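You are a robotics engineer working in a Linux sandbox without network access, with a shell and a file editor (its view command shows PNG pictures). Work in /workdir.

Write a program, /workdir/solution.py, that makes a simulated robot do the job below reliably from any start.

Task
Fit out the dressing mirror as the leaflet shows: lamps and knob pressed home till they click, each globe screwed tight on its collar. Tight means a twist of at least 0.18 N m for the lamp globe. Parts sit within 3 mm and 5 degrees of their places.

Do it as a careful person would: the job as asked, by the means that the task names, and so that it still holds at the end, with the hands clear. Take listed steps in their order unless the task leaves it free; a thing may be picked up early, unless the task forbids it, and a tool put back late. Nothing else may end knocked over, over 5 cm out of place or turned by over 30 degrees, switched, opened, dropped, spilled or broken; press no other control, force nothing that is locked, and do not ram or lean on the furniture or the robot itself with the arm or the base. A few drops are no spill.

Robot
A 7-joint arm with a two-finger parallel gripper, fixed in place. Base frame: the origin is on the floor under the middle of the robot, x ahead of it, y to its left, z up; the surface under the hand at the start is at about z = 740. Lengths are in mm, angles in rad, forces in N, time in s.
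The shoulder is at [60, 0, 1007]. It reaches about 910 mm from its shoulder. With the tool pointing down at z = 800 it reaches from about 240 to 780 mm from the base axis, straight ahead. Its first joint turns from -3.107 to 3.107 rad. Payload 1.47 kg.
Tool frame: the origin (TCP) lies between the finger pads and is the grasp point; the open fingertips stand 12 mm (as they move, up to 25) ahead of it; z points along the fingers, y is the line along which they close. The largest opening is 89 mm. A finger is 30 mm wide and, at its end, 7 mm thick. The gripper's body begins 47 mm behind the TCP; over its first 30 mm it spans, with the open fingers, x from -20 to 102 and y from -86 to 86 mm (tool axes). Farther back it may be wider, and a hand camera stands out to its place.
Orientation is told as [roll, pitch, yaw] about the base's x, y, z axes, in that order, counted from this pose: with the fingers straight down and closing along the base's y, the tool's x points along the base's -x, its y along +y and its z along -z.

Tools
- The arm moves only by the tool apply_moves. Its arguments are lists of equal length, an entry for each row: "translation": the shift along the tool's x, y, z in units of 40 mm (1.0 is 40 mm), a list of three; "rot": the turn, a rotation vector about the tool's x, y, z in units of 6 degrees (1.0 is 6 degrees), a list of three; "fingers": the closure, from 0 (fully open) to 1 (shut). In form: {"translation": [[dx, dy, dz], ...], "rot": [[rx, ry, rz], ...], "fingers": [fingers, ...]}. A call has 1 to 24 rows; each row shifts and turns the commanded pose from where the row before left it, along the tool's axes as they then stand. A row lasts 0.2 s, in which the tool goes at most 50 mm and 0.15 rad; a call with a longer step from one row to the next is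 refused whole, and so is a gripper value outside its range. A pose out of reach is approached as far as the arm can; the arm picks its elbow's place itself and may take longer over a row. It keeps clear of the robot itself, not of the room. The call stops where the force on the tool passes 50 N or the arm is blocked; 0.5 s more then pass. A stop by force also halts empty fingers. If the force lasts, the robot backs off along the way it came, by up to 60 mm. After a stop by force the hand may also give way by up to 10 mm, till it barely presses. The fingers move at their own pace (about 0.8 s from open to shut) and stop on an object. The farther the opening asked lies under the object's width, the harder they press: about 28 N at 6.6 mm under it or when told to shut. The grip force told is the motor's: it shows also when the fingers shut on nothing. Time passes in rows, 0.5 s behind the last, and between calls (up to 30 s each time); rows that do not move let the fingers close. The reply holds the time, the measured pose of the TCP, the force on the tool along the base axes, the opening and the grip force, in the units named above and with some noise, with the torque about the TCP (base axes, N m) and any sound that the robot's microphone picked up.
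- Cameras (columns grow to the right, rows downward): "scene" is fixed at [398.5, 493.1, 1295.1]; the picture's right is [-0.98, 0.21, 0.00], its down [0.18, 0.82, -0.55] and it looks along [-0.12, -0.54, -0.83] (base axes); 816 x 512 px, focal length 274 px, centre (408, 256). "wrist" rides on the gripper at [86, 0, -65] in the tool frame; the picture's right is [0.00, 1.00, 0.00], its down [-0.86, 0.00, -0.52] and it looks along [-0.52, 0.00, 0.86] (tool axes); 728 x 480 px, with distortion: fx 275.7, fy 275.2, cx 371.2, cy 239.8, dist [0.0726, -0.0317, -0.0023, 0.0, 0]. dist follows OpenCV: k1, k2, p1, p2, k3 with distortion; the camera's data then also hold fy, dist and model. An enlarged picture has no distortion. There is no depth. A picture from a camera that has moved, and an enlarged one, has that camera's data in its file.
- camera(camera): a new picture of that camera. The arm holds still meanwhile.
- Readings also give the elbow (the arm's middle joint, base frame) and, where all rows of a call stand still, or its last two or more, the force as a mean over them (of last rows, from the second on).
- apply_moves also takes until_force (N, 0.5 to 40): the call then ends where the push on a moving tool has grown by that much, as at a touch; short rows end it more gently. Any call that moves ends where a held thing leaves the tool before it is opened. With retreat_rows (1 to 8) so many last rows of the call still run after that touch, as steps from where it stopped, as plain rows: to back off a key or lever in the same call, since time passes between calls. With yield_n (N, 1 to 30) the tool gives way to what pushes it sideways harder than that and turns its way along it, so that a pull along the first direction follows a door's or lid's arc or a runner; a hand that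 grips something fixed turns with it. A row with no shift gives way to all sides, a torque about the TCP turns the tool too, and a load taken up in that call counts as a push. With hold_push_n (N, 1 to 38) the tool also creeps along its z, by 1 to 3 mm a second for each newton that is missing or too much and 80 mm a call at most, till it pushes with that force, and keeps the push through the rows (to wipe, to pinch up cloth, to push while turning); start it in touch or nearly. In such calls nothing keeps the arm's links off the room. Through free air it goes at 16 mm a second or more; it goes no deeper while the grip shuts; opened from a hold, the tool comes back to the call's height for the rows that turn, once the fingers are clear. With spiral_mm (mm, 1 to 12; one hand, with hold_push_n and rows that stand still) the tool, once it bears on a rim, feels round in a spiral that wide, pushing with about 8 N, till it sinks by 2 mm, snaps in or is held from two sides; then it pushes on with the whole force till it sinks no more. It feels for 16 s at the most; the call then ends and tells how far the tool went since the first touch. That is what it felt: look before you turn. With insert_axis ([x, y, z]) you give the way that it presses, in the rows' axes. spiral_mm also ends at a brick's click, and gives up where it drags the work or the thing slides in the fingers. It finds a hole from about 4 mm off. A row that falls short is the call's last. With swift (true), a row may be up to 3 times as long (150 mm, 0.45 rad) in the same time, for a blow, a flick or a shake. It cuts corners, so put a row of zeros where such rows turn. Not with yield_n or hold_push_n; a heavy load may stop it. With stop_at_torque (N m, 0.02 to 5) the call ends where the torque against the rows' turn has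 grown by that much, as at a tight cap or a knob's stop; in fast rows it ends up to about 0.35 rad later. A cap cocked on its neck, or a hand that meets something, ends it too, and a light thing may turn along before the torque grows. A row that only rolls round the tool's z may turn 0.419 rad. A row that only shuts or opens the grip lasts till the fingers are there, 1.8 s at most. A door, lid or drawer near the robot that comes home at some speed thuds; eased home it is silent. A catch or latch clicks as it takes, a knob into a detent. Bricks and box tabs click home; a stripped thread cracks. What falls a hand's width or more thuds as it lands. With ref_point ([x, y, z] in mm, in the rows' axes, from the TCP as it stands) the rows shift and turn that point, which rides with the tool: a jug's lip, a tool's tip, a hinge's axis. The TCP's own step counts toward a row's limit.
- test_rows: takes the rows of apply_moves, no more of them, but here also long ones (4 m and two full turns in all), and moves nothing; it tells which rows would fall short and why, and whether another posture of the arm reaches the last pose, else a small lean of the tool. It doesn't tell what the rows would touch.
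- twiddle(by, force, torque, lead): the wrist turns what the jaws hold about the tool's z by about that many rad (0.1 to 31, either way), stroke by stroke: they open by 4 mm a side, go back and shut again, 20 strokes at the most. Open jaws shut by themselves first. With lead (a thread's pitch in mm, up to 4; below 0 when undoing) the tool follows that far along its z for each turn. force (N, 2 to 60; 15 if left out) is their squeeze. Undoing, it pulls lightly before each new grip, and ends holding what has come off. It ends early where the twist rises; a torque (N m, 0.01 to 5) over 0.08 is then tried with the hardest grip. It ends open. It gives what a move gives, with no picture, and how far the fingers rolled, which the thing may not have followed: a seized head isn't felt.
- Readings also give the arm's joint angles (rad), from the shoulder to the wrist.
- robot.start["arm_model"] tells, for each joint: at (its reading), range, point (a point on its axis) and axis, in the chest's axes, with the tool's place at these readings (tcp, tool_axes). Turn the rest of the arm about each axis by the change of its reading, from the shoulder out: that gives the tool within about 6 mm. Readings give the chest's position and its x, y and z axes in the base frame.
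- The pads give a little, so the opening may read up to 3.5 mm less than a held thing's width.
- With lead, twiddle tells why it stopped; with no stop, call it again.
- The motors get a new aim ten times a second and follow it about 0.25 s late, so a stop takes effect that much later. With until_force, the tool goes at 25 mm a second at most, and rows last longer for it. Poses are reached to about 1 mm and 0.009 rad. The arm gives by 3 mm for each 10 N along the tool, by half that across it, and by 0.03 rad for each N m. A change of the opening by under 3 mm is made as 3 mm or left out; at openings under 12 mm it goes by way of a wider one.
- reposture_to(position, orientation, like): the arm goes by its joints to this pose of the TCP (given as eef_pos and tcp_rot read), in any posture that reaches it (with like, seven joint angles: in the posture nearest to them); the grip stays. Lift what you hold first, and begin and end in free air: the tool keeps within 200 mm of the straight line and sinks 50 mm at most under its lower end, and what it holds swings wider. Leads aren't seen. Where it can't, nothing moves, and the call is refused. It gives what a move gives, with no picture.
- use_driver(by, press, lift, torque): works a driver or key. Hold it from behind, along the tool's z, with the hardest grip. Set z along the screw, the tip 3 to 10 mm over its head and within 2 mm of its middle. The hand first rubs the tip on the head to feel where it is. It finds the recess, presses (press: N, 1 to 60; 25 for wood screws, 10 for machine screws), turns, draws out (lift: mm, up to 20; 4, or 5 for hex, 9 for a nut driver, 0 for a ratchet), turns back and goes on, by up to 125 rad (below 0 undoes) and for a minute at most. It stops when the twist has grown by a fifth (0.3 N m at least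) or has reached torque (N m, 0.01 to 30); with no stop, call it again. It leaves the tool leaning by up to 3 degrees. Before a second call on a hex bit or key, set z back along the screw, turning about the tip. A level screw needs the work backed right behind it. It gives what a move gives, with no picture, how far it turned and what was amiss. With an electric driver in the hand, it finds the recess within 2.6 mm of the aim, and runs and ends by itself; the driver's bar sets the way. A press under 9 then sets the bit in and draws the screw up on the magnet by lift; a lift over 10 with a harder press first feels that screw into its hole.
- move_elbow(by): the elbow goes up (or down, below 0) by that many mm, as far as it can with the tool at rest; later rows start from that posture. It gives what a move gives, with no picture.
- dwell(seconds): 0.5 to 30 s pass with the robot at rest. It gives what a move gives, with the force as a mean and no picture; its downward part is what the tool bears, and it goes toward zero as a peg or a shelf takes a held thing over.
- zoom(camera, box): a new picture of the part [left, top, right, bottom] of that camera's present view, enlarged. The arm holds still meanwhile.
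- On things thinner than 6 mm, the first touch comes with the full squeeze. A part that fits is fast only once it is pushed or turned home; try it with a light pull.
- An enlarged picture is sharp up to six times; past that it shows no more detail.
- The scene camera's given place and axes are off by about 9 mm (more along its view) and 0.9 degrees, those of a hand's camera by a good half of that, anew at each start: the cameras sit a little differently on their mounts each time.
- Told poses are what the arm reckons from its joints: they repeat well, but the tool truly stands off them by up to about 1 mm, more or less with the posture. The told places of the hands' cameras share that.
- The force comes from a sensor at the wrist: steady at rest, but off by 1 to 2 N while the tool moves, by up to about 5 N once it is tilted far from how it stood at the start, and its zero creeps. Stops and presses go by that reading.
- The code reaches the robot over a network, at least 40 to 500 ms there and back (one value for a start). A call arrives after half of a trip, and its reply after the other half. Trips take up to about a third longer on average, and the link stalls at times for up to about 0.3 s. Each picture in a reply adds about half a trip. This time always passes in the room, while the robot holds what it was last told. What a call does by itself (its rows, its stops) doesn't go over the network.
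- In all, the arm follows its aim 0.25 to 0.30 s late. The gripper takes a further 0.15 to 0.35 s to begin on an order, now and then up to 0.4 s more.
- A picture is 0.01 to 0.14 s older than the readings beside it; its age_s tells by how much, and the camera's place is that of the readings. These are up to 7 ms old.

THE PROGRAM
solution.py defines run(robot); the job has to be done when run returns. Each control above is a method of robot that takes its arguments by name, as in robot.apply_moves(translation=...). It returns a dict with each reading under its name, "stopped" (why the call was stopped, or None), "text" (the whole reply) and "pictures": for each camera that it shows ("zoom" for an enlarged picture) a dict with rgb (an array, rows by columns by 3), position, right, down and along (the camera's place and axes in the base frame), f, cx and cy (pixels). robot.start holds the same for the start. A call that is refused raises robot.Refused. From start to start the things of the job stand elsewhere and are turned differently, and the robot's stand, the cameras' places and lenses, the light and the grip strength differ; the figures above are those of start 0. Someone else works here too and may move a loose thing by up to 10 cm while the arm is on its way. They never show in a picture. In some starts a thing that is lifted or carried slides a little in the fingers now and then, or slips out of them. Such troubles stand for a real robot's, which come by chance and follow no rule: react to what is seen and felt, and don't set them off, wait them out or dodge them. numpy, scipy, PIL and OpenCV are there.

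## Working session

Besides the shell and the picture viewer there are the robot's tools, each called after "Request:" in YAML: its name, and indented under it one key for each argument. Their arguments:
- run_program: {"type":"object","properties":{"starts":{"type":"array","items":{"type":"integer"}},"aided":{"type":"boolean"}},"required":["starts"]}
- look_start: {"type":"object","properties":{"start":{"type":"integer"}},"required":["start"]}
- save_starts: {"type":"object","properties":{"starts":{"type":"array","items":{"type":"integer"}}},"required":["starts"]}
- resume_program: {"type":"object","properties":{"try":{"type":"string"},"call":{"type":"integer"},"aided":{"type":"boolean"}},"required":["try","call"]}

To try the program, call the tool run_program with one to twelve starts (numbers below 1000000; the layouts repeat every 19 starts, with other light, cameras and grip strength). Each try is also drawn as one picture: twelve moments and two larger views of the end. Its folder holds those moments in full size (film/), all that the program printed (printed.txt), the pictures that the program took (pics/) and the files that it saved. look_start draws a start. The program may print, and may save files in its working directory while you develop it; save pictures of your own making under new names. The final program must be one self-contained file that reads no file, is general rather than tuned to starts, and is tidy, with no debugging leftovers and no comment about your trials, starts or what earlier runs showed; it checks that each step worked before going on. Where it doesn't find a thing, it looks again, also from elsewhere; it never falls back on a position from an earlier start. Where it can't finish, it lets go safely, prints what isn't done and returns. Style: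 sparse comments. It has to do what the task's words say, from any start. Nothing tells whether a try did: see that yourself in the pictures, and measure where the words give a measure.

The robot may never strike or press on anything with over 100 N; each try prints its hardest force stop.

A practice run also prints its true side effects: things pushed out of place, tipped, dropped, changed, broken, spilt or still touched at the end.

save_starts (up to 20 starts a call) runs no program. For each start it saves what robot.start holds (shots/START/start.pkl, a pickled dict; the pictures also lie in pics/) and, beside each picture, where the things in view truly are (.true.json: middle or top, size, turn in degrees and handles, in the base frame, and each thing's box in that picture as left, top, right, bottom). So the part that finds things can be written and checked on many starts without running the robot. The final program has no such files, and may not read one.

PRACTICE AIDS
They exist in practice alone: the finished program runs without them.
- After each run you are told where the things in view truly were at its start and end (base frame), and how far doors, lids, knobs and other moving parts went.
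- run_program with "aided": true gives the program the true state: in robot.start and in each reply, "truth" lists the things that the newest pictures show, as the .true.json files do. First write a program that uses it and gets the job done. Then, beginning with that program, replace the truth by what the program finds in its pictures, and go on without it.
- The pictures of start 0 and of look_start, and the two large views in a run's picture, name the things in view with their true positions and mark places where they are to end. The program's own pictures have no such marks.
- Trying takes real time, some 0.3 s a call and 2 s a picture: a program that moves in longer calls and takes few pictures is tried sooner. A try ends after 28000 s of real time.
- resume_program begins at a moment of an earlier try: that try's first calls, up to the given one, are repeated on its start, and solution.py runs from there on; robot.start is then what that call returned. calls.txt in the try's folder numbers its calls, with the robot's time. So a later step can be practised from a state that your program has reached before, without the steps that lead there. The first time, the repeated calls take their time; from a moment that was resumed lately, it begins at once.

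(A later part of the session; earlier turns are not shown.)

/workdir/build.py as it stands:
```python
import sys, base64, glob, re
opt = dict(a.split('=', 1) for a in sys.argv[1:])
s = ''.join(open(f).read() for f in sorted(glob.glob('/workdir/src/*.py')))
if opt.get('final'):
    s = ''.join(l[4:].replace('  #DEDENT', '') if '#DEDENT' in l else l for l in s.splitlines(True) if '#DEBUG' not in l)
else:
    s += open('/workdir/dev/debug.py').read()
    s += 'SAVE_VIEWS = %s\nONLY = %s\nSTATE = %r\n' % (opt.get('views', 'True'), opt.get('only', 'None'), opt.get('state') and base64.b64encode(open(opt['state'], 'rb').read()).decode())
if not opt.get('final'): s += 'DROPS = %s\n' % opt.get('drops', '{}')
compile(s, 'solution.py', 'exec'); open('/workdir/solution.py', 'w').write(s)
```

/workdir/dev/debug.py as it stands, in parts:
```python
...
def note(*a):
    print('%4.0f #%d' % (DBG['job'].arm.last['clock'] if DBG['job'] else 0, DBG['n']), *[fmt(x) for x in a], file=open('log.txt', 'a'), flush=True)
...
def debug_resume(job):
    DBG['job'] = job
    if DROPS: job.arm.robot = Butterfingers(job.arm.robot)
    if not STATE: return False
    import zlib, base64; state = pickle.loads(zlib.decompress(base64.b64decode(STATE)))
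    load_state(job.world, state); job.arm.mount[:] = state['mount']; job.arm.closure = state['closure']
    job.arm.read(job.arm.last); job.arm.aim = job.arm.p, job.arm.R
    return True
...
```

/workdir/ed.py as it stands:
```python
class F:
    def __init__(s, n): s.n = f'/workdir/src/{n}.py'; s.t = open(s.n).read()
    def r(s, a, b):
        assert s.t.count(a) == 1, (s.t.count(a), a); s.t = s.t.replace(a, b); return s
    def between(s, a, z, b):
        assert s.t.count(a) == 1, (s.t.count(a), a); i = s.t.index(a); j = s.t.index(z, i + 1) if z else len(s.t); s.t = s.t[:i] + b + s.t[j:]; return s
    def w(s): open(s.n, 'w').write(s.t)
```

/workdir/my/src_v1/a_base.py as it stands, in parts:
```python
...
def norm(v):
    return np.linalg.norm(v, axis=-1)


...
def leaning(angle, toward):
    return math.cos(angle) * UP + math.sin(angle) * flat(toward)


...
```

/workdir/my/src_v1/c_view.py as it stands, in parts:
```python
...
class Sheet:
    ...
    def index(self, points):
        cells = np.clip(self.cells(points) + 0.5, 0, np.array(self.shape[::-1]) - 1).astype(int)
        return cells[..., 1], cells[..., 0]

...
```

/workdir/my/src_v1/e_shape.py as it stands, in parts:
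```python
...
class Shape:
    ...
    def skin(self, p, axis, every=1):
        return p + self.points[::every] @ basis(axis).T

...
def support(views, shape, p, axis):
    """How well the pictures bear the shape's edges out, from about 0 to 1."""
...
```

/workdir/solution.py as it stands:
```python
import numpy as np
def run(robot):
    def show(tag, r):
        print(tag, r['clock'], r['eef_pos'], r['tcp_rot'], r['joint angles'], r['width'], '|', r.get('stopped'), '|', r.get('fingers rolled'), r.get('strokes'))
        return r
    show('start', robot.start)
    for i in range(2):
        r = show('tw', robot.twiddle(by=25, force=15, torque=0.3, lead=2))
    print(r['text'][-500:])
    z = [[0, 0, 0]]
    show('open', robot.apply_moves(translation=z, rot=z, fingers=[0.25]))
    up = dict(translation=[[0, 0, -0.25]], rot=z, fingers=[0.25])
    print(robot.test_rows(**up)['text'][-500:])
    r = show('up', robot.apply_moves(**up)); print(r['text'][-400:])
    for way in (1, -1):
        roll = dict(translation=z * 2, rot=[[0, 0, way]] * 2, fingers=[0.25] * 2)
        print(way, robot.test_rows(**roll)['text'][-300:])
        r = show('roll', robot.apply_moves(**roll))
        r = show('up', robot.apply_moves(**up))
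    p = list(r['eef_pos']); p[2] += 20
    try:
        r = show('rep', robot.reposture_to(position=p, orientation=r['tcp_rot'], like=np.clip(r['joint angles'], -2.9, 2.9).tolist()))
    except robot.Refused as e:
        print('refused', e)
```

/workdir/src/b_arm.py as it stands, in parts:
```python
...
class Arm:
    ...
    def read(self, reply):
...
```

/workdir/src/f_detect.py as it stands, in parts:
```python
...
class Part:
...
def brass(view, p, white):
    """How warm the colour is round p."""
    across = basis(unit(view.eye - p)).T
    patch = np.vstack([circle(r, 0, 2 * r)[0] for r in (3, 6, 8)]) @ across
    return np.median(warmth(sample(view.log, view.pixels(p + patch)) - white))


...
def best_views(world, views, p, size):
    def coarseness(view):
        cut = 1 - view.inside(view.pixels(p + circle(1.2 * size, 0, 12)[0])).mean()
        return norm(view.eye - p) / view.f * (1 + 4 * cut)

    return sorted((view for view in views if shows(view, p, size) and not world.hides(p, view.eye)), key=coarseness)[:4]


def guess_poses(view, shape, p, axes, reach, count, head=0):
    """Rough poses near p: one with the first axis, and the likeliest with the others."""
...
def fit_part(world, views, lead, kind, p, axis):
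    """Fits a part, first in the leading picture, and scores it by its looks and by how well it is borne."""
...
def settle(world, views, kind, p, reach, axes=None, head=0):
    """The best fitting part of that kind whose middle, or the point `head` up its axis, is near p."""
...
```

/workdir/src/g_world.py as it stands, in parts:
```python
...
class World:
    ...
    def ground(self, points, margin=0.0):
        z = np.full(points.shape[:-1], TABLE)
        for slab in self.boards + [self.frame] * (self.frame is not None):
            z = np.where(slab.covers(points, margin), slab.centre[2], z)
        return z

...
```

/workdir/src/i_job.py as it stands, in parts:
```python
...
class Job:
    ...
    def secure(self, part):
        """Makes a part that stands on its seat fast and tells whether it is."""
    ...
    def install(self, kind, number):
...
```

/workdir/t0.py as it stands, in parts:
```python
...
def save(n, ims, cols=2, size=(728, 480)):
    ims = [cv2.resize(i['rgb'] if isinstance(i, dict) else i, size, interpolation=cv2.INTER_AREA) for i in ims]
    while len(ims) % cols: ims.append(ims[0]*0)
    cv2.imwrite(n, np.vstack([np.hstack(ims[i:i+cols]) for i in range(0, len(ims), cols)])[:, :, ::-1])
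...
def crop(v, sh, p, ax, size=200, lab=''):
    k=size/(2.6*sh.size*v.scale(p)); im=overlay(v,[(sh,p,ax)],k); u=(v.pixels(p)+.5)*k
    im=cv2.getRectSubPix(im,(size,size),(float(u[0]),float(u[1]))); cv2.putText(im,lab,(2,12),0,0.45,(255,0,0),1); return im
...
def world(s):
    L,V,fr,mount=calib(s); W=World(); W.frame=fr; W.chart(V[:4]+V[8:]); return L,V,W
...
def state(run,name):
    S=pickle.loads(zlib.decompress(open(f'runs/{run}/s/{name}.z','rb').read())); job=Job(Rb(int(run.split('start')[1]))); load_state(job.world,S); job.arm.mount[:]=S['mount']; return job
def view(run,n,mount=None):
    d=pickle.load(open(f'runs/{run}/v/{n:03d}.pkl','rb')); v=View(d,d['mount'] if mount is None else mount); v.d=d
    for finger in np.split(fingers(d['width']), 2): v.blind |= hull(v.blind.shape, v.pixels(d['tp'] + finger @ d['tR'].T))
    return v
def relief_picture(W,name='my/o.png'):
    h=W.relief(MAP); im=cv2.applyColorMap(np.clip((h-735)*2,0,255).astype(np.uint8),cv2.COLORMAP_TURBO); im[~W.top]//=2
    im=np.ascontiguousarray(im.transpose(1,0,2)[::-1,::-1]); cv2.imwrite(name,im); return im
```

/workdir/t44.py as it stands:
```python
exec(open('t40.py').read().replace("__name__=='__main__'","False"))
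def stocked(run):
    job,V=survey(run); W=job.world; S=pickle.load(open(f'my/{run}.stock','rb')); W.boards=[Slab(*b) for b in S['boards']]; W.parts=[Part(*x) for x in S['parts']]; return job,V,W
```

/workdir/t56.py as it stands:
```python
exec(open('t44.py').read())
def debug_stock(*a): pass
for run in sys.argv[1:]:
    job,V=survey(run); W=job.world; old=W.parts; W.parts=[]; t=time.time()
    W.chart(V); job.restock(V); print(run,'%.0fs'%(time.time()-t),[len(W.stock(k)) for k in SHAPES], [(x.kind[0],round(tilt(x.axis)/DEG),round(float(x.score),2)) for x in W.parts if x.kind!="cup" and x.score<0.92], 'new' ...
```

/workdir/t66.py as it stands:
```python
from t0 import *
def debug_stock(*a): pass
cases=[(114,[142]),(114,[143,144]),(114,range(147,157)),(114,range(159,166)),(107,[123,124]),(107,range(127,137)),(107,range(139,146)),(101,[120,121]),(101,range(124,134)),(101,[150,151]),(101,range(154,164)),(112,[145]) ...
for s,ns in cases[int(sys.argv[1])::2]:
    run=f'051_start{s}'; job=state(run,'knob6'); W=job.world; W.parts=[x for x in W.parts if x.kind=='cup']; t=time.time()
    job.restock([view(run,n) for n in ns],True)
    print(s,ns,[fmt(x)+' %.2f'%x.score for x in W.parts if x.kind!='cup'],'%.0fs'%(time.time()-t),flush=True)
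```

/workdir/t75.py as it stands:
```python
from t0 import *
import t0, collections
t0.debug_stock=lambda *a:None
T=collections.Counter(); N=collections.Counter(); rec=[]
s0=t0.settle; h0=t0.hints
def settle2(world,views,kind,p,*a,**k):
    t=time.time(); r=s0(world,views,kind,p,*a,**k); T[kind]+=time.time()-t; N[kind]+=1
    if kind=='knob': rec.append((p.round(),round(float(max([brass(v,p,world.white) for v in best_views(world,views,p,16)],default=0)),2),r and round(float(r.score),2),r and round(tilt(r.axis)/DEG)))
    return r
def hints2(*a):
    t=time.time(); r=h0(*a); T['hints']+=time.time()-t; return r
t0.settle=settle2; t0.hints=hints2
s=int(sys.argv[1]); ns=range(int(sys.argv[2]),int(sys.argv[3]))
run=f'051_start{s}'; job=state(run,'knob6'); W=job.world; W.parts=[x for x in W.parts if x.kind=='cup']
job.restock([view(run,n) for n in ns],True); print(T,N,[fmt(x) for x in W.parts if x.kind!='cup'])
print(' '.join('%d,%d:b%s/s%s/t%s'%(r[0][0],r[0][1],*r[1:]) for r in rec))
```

```bash
cd /workdir && python3 - <<'E'
from ed import F
F('f_detect').r('''    for lead in views[:3 if kind in LAMPS else 1]:
''','''    promising = kind in LAMPS or (kind == "knob" and any(brass(view, p, world.white) > 0.55 for view in views))
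    for lead in views[:3 if promising else 1]:
''').w()
E
(python3 t75.py 101 124 134 > my/a1.txt & python3 t75.py 101 154 164 > my/a2.txt; wait); for f in my/a1.txt my/a2.txt; do head -1 $f | cut -c1-300; tail -1 $f | tr ' ' '\n' | grep "^5[0-4].,2[2-5]" | tr '\n' ' '; done
cat > t76.py <<'E'
from t0 import *
run='051_start101'; job=state(run,'knob6'); W=job.world; V=[view(run,n) for n in range(124,134)]
p=np.array([525.59,240.47,754.26]); B=best_views(W,V,p,16); print([V.index(v)+124 for v in B])
x=settle(W,[view(run,150),view(run,151)],'knob',p,5); print(x.p,x.axis,x.score)
ims=[]
for v in B:
    q,a=fit([v],x.shape,x.p,x.axis,True,1); print(support([v],x.shape,x.p,x.axis),support([v],x.shape,q,a)); ims.append(crop(v,x.shape,x.p,x.axis,300))
y=fit_part(W,B,B[0],'knob',x.p,x.axis); print(y.p,y.axis,y.score)
save('my/o.png',ims,4,(300,300))
E
python3 t76.py
```

```text
Counter({'knob': 31.83838725090027, 'hints': 5.429142236709595, 'cup': 2.9582748413085938}) Counter({'knob': 96, 'cup': 78}) []
528,245:b0.66/s0.64/t14 531,237:b0.63/s0.51/t18 527,245:b0.65/s0.51/t18 522,235:b0.63/s0.54/t13 515,225:b-0.04/s0.41/t90 538,227:b0.29/s0.14/t95 Counter({'knob': 36.957332372665405, 'hints': 5.2509520053863525, 'cup': 2.80954909324646}) Counter({'knob': 100, 'cup': 77}) ['knob[527.   240.41 753.1 ] t86']
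526,243:b0.66/s0.65/t19 531,237:b0.65/s0.45/t2 522,235:b0.63/s0.73/t86 528,244:b0.65/s0.5/t20 535,251:b0.14/s0.56/t88 539,226:b0.59/s0.28/t84 515,225:b-0.04/s0.4/t90 [133, 124]
[525.62 240.53 754.15] [0.63 0.76 0.15] 0.8946191284254352
0.17950879688663607 0.23254417766862628
0.10530084302009385 0.1716109932684091
[525.72 240.93 754.4 ] [0.68 0.7  0.22] 0.3718779014518858
```

View /workdir/my/o.png

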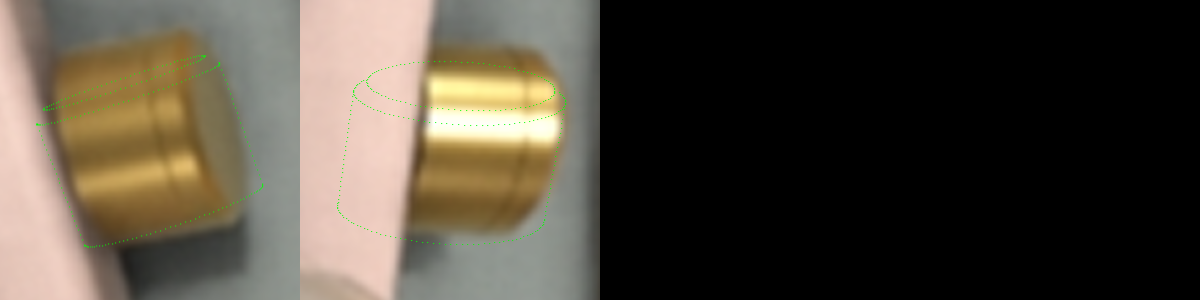

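```bash
cd /workdir && grep -n "frame \[" runs/051_start101/log.txt | cut -c1-70 | tail -4; cat > t76.py <<'E'
from t0 import *
run='051_start101'; job=state(run,'knob6'); W=job.world; print(W.frame)
p=np.array([525.59,240.47,753]); ims=[]; sh=SHAPES['knob']
for ns in ((150,151),(133,124),(232,231)):
    B=best_views(W,[view(run,n) for n in ns],p,16); print(ns,len(B))
    for h in (-45,135,45):
        G=guess_poses(B[0],sh,p,[leaning(math.pi/2,h*DEG)],9,1)
        y=fit_part(W,B,B[0],'knob',*G[0]); sk=sh.skin(y.p,y.axis,23)
        print(h,y.p,y.axis,round(y.score,2),[round(support([v],sh,y.p,y.axis),2) for v in B],(W.ground(sk,-5)-sk[:,2]).max().round(),(W.ground(sk,-2)-sk[:,2]).max().round())
        ims.append(crop(B[0],sh,y.p,y.axis,250,str(h)))
save('my/o.png',ims,6,(250,250))
E
python3 t76.py
```

```text
295:2096 #183 frame [443.5 387.7 768. ] 47.34 [ 2.7 -0.1  0.4 -0.   1.
302:2187 #198 frame [443.4 387.5 768. ] 47.33 [ 2.7 -0.1  0.4 -0.   1.
309:2270 #213 frame [443.6 387.4 768. ] 47.33 [ 2.7 -0.1  0.4 -0.   1.
311:2333 #225 frame [443.4 387.6 768. ] 47.34 [ 2.7 -0.1  0.4 -0.   1.
Slab(centre=array([444.68, 387.95, 768.  ]), yaw=np.float64(0.8255666809296198), half=(120, 150))
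(150, 151) 1
-45 [526.83 239.43 753.51] [ 0.71 -0.7   0.07] 0.87 [np.float64(0.43)] -0.0 -0.0
135 [526.12 240.01 753.41] [-0.68  0.72 -0.11] 0.87 [np.float64(0.43)] 0.0 0.0
45 [526.62 242.   752.98] [0.63 0.78 0.  ] 0.79 [np.float64(0.39)] 0.0 22.0
(133, 124) 1
-45 [527.15 240.31 753.56] [ 0.71 -0.7   0.07] 0.79 [np.float64(0.39)] -0.0 -0.0
135 [524.73 242.64 753.59] [-0.71  0.7   0.08] 0.7 [np.float64(0.35)] 0.0 24.0
45 [528.67 243.7  753.22] [0.72 0.7  0.04] 0.63 [np.float64(0.31)] 0.0 20.0
(232, 231) 1
-45 [527.3  240.14 753.55] [ 0.7  -0.71  0.07] 1.17 [np.float64(0.58)] -0.0 -0.0
135 [526.35 241.11 753.5 ] [-0.69  0.72 -0.09] 1.09 [np.float64(0.54)] -0.0 -0.0
45 [527.21 241.4  753.39] [ 0.62  0.77 -0.15] 0.68 [np.float64(0.34)] 0.0 19.0
```

View /workdir/my/o.png

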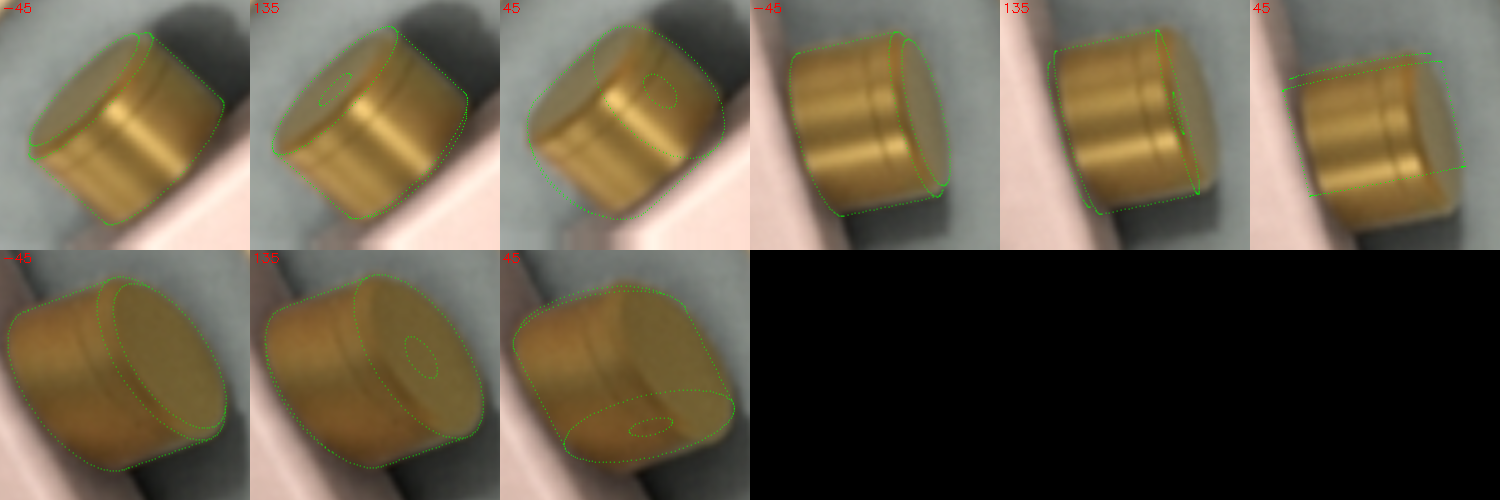

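```bash
cd /workdir && python3 - <<'E'
from ed import F
F('f_detect').r('world.ground(skin, -5)','world.ground(skin, -2)').r('''    "knob": fan((0, 1), (22, 6), (87, 36), (180, 1)),''','''    "knob": fan((0, 1), (22, 6), (87, 12), (180, 1)),''').between('''    promising = kind in LAMPS''','''        fits += [fit_part''','''    fans = [axes or AXES[kind]]
    if kind == "knob" and not axes and any(brass(view, p, world.white) > 0.5 for view in views):
        fans += [[axis] for axis in fan((87, 16))]
    for lead in views[:3 if kind in LAMPS else 1]:
        guesses = [guess for axes in fans
                   for guess in guess_poses(lead, SHAPES[kind], p, axes, reach, 2 if kind in ("collar", "cup") else 3, head)]
''').w()
E
sed -i "s/fmt(x)+' %.2f'%x.score/fmt(x)+' %.2f h%.0f'%(x.score,heading(x.axis)\/DEG)/" t66.py
(python3 t66.py 0 > my/a1.txt & python3 t66.py 1 > my/a2.txt; wait); cat my/a1.txt my/a2.txt | grep -v "^stock" | sort | cut -c1-200; ls my/*.stock | wc -l;  ls my/*.stock | head -50 | tr '\n' ' '
```

```text
101 [120, 121] ['knob[526.69 240.88 753.09] t87 0.75 h-46'] 9s
101 [150, 151] ['knob[526.84 239.46 753.45] t86 0.87 h-45'] 5s
101 range(124, 134) ['knob[527.15 240.31 753.54] t86 0.79 h-45'] 40s
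101 range(154, 164) ['knob[527.02 240.24 753.53] t86 0.79 h-45'] 45s
103 [123, 124] ['knob[560.08 177.41 761.18] t86 1.24 h97'] 7s
107 [123, 124] ['knob[652.86  86.97 761.01] t87 0.86 h33'] 7s
107 range(127, 137) ['knob[653.54  87.07 760.8 ] t86 0.88 h37'] 34s
107 range(139, 146) ['knob[653.65  86.94 761.44] t87 0.77 h36'] 12s
110 [128, 129] ['knob[493.03 280.3  750.07] t179 1.07 h-101'] 6s
112 [145] ['knob[548.91 176.08 761.22] t86 0.89 h60'] 2s
112 range(131, 142) ['knob[514.5  265.17 753.12] t86 0.98 h137'] 34s
114 [142] ['knob[ 558.36 -143.08  761.38] t92 0.92 h-121'] 1s
114 [143, 144] ['knob[ 558.49 -142.64  760.98] t86 1.05 h59'] 6s
114 range(147, 157) ['knob[ 558.55 -142.46  760.7 ] t85 1.05 h58'] 28s
114 range(159, 166) ['knob[ 557.96 -142.64  761.6 ] t85 0.80 h59'] 8s
115 range(190, 201) ['knob[592.35  -4.06 780.79] t86 1.08 h-142'] 42s
15
my/025_start2.stock my/026_start0.stock my/026_start5.stock my/029_start1.stock my/029_start3.stock my/029_start4.stock my/029_start6.stock my/035_start10.stock my/035_start11.stock my/035_start7.stock my/035_start8.stock my/038_start14.stock my/038_start15.stock my/038_start17.stock my/038_start18.stock 
```

```bash
cd /workdir && (nohup python3 t56.py 025_start2 026_start5 029_start3 029_start6 035_start10 035_start7 038_start14 038_start17 > my/reg1.txt 2>&1 &) ; python3 build.py state=runs/051_start108/s/globe1.z && cat >> solution.py <<'E'
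def run(robot):
    job = Job(robot); debug_resume(job); w = job.world
    job.arm.closure = 1 - 60 / WIDEST
    w.parts = [x for x in w.parts if norm(x.p - [541.9, 247.6, 773.7]) > 10]
    globe = Part('globe', np.array([307.2, 488.1, 801.5]), UP); w.parts.append(globe)
    job.held = Part('globe', np.array([0, 0, 14.2]), -UP)
    print(job.secure(globe), job.arm.p, job.arm.q)
    w.parts.remove(globe); w.fitted[1].append('globe')
    job.install('globe', 2)
    print(open('log.txt').read())
E
```

```text
(no output)
```

Request:
resume_program:
  try: "051_start108"
  call: 472

```text
start 108: the program ran to its end; ended at 1125 s after 30 calls; force stops 0; side effects: none; picture: runs/053_start108/film.png
truly, at the start (base frame, mm): mirror frame middle [444.0, 461.0, 763.0], turned -46.0 degrees; lamp collar middle [132.0, 719.0, 749.0], turned 25.0 degrees; lamp collar middle [184.0, 615.0, 752.0], turned -45.0 degrees; lamp collar middle [232.0, 567.0, 752.0], turned -45.0 degrees; lamp collar middle [100.0, 641.0, 752.0], turned -121.0 degrees; lamp collar middle [127.0, 549.0, 752.0], turned -135.0 degrees; lamp collar middle [182.0, 492.0, 752.0], turned 105.0 degrees; lamp globe middle [560.0, 159.0, 773.0], turned -114.0 degrees; daylight lamp capsule middle [365.0, 625.0, 748.0], turned -136.0 degrees; lamp globe middle [619.0, 101.0, 773.0], turned -84.0 degrees; warm lamp capsule middle [350.0, 699.0, 748.0], turned 126.0 degrees; lamp globe middle [541.0, 248.0, 773.0], turned -39.0 degrees; warm lamp capsule middle [247.0, 671.0, 756.0], turned -148.0 degrees; lamp globe middle [609.0, 207.0, 773.0], turned -135.0 degrees; daylight lamp capsule middle [290.0, 555.0, 751.0], turned -103.0 degrees; lamp globe middle [617.0, 292.0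, 773.0], turned 163.0 degrees
truly, at the end (base frame, mm): mirror frame middle [444.0, 461.0, 763.0], turned -46.0 degrees; lamp collar middle [364.0, 544.0, 772.0], turned -168.0 degrees; lamp collar middle [582.0, 433.0, 772.0], turned -68.0 degrees; lamp collar middle [422.0, 599.0, 772.0], turned 20.0 degrees; lamp collar middle [523.0, 378.0, 772.0], turned -81.0 degrees; lamp collar middle [465.0, 322.0, 772.0], turned -1.0 degrees; lamp collar middle [307.0, 488.0, 772.0], turned -40.0 degrees; warm lamp capsule middle [581.0, 433.0, 793.0], turned 146.0 degrees; lamp globe middle [560.0, 159.0, 773.0], turned -114.0 degrees; daylight lamp capsule middle [524.0, 378.0, 793.0], turned 101.0 degrees; lamp globe middle [619.0, 101.0, 773.0], turned -84.0 degrees; warm lamp capsule middle [307.0, 488.0, 793.0], turned 118.0 degrees; lamp globe middle [307.0, 488.0, 801.0], turned -29.0 degrees; warm lamp capsule middle [466.0, 322.0, 793.0], turned -176.0 degrees; lamp globe middle [466.0, 322.0, 801.0], turned -88.0 degrees; daylight lamp capsule middle [364.0, 543.0, 793.0], turned -177.0 degrees
True [306.2 487.9 873.1] [ 1.1  0.4 -0.   1.9  0.   0.9  1.8]
 995 #0 twiddle [-1.   0.  16.5] 68.70 [ 1.1  0.4 -0.   1.9  0.   0.8  1.8] {'stopped': 'the twist at the wrist rose to the torque asked for', 'fingers rolled': 18.5, 'strokes': 8} 
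 997 #1 inspect globe 0.81 0 (np.float64(-0.7), np.float64(0.7))
1007 #3 hover globe[689.6 233.2 773.9] t1 1.54 1.50
1007 #3 grasp globe [689.6 233.2 773.9] 0.72 cost 0.19 pitch 0.00 46.50 56.50 [-0.5  0.  13.1]
1014 #3 shut 47.30 [0.00 -0.10 -0.40]
1018 #4 held [-0.   0.4  0.6] -0.83 -1.27 0.31 [1.40 1.40 1.40 1.40]
1018 #4 seat [-0.3 -0.8  0. ] 0.66
1025 #4 insert globe 2 room 10.00 depth 3.48 off [ 0.4 -0.1] [-0.30 0.00 0.20] True 
1096 #4 twiddle [-0.4  0.2 14.8] 70.00 [ 0.9  1.  -0.4  1.1  0.3  1.2  2.9] {'stopped': None, 'fingers rolled': 18.85, 'strokes': 7} 
1122 #4 twiddle [-1.3  0.3 14.6] 69.70 [ 0.8  0.9 -0.2  1.1  0.2  1.1  1.1] {'stopped': 'the twist at the wrist rose to the torque asked for', 'fingers rolled': 1.204, 'strokes': 3} 
1125 #5 inspect globe 0.93 0 (np.float64(-0.7), np.float64(0.7))
```

```bash
cd /workdir && awk '$2>780 && $2<812' runs/051_start116/calls.txt | tr '\n' ';'; python3 build.py state=runs/051_start116/s/daylight5.z "only=[('daylight',5)]"; cat my/reg1.txt | cut -c1-400
```

```text
343 782.0 s apply_moves;344 783.5 s apply_moves;345 786.6 s reposture_to;346 787.2 s zoom;347 793.1 s apply_moves;348 798.1 s reposture_to;349 798.6 s zoom;350 804.2 s reposture_to;351 804.7 s zoom;352 808.1 s reposture_to;353 808.8 s zoom;025_start2 175s [6, 4, 2, 6, 1, 6] [('g', 71, 0.9)] new [] lost []
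026_start5 139s [6, 4, 2, 6, 1, 5] [] new [] lost []
```

Request:
resume_program:
  try: "051_start116"
  call: 349

```text
start 116: the program ran to its end; ended at 909 s after 52 calls; force stops 0; side effects: none; picture: runs/054_start116/film.png
truly, at the start (base frame, mm): mirror frame middle [422.0, 414.0, 763.0], turned -120.0 degrees; lamp collar middle [109.0, 639.0, 752.0], turned -56.0 degrees; lamp collar middle [175.0, 559.0, 752.0], turned -169.0 degrees; lamp collar middle [308.0, 617.0, 752.0], turned 156.0 degrees; lamp collar middle [43.0, 624.0, 749.0], turned -145.0 degrees; lamp collar middle [113.0, 523.0, 748.0], turned 139.0 degrees; lamp collar middle [247.0, 578.0, 752.0], turned -56.0 degrees; warm lamp capsule middle [296.0, 760.0, 748.0], turned 98.0 degrees; lamp globe middle [500.0, 175.0, 773.0], turned -40.0 degrees; daylight lamp capsule middle [389.0, 645.0, 748.0], turned -39.0 degrees; lamp globe middle [681.0, 255.0, 773.0], turned 16.0 degrees; warm lamp capsule middle [314.0, 676.0, 756.0], turned -64.0 degrees; lamp globe middle [568.0, 267.0, 773.0], turned -45.0 degrees; warm lamp capsule middle [231.0, 688.0, 756.0], turned -140.0 degrees; lamp globe middle [655.0, 179.0, 773.0], turned -45.0 degrees; daylight lamp capsule middle [130.0, 685.0, 756.0], turned -105.0 degrees
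truly, at the end (base frame, mm): mirror frame middle [422.0, 414.0, 763.0], turned -120.0 degrees; lamp collar middle [365.0, 313.0, 772.0], turned 129.0 degrees; lamp collar middle [549.0, 474.0, 772.0], turned 126.0 degrees; lamp collar middle [480.0, 514.0, 772.0], turned -109.0 degrees; lamp collar middle [296.0, 354.0, 772.0], turned -65.0 degrees; lamp collar middle [410.0, 554.0, 772.0], turned -23.0 degrees; lamp collar middle [435.0, 274.0, 772.0], turned 39.0 degrees; warm lamp capsule middle [295.0, 354.0, 793.0], turned 135.0 degrees; lamp globe middle [500.0, 175.0, 773.0], turned -40.0 degrees; daylight lamp capsule middle [480.0, 513.0, 793.0], turned 52.0 degrees; lamp globe middle [681.0, 255.0, 773.0], turned 16.0 degrees; warm lamp capsule middle [549.0, 473.0, 793.0], turned -154.0 degrees; lamp globe middle [568.0, 267.0, 773.0], turned -45.0 degrees; warm lamp capsule middle [410.0, 553.0, 793.0], turned 155.0 degrees; lamp globe middle [655.0, 179.0, 773.0], turned -45.0 degrees; daylight lamp capsule middle [365.0, 314.0, 793.0], turned -77.0 degrees
Not done: globe on socket 1, globe on socket 2, globe on socket 3, globe on socket 4, globe on socket 5, globe on socket 6, knob on the shaft
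```

```bash
cd /workdir && cat my/reg1.txt | cut -c1-300; ./sm.sh 054_start116 | cut -c1-400; python3 build.py final=1 && python3 - <<'E'
import re,ast
s=open('/workdir/solution.py').read()
print(len(s.splitlines()), 'DEBUG' in s, 'note(' in s, 'debug' in s, max(map(len,s.splitlines())))
t=ast.parse(s)
names=[n.name for n in ast.walk(t) if isinstance(n,(ast.FunctionDef,ast.ClassDef))]+[x.id for n in t.body if isinstance(n,ast.Assign) for x in ast.walk(n.targets[0]) if isinstance(x,ast.Name)]
print([n for n in names if len(re.findall(r'\b'+n+r'\b',s))<2])
for f in ast.walk(t):
    if isinstance(f,ast.FunctionDef):
        st={x.id for x in ast.walk(f) if isinstance(x,ast.Name) and isinstance(x.ctx,ast.Store)}|{a.arg for a in f.args.args}; ld={x.id for x in ast.walk(f) if isinstance(x,ast.Name) and isinstance(x.ctx,ast.Load)}
        if st-ld-{'_','self'}: print(f.name,st-ld)
E
grep -n "#" solution.py | cut -c1-150
```

```text
025_start2 175s [6, 4, 2, 6, 1, 6] [('g', 71, 0.9)] new [] lost []
026_start5 139s [6, 4, 2, 6, 1, 5] [] new [] lost []
029_start3 184s [6, 4, 2, 6, 1, 6] [] new [] lost []
029_start6 206s [6, 4, 2, 7, 1, 6] [('c', 10, 0.84), ('g', 93, 0.75), ('k', 1, 0.91)] new [('warm', array([311., 521., 754.]), 1.18), ('globe', array([944.,  32., 763.]), 0.75)] lost []
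035_start10 235s [6, 4, 2, 7, 1, 6] [('g', 78, 0.88), ('g', 118, 0.77)] new [('globe', array([ 186., 1001.,  763.]), 0.77)] lost []
035_start7 171s [6, 4, 2, 6, 1, 6] [('g', 1, 0.85), ('g', 82, 0.73)] new [('globe', array([557., 155., 771.]), 0.73)] lost []
038_start14 187s [6, 4, 2, 6, 1, 6] [('g', 1, 0.91)] new [] lost []
038_start17 174s [6, 4, 2, 6, 1, 6] [] new [('globe', array([646., -29., 763.]), 1.73), ('warm', array([294., 739., 748.]), 1.26), ('globe', array([525., 211., 773.]), 1.22), ('warm', array([127., 689., 756.]), 1.17), ('warm', array([237., 752., 748.]), 1.16), ('globe', array([638.,  95., 774.]), 1.
##### 054_start116

799s #0 daylight5: gone-daylight g(t89 c35 p30) lay g(t90 c5 p-25) s.62 ins6/7 i1.65@-1 P26
907s #7 globe0:
907s #7 globe1:
907s #7 globe2:
907s #7 globe3:
907s #7 globe4:
907s #7 globe5:
907s #7 knob6:
907 #7 end real 1229
1779 False False False 135
[]
71:# ---------------------------------------------------------------- arm
252:# ---------------------------------------------------------------- pictures
354:# ---------------------------------------------------------------- the frame
429:# ---------------------------------------------------------------- turned shapes
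586:# ---------------------------------------------------------------- loose parts
788:# ---------------------------------------------------------------- the table
942:# ---------------------------------------------------------------- planning
1235:# ---------------------------------------------------------------- the job
1258:    # ---- moving and looking
1321:    # ---- finding things
1429:    # ---- taking and holding
1574:    # ---- fitting
1623:                # A collar slides the last bit by itself, so that nothing is run onto the frame.
1670:            # The arm yields outward under load, so the push slants inward and gives way to any side force.
```

```bash
cd /workdir && cp solution.py my/final_v2.py && rm -rf my/src_v2 && cp -r src my/src_v2 && pgrep -af "t56|t66"
```

```text
(no output)
```

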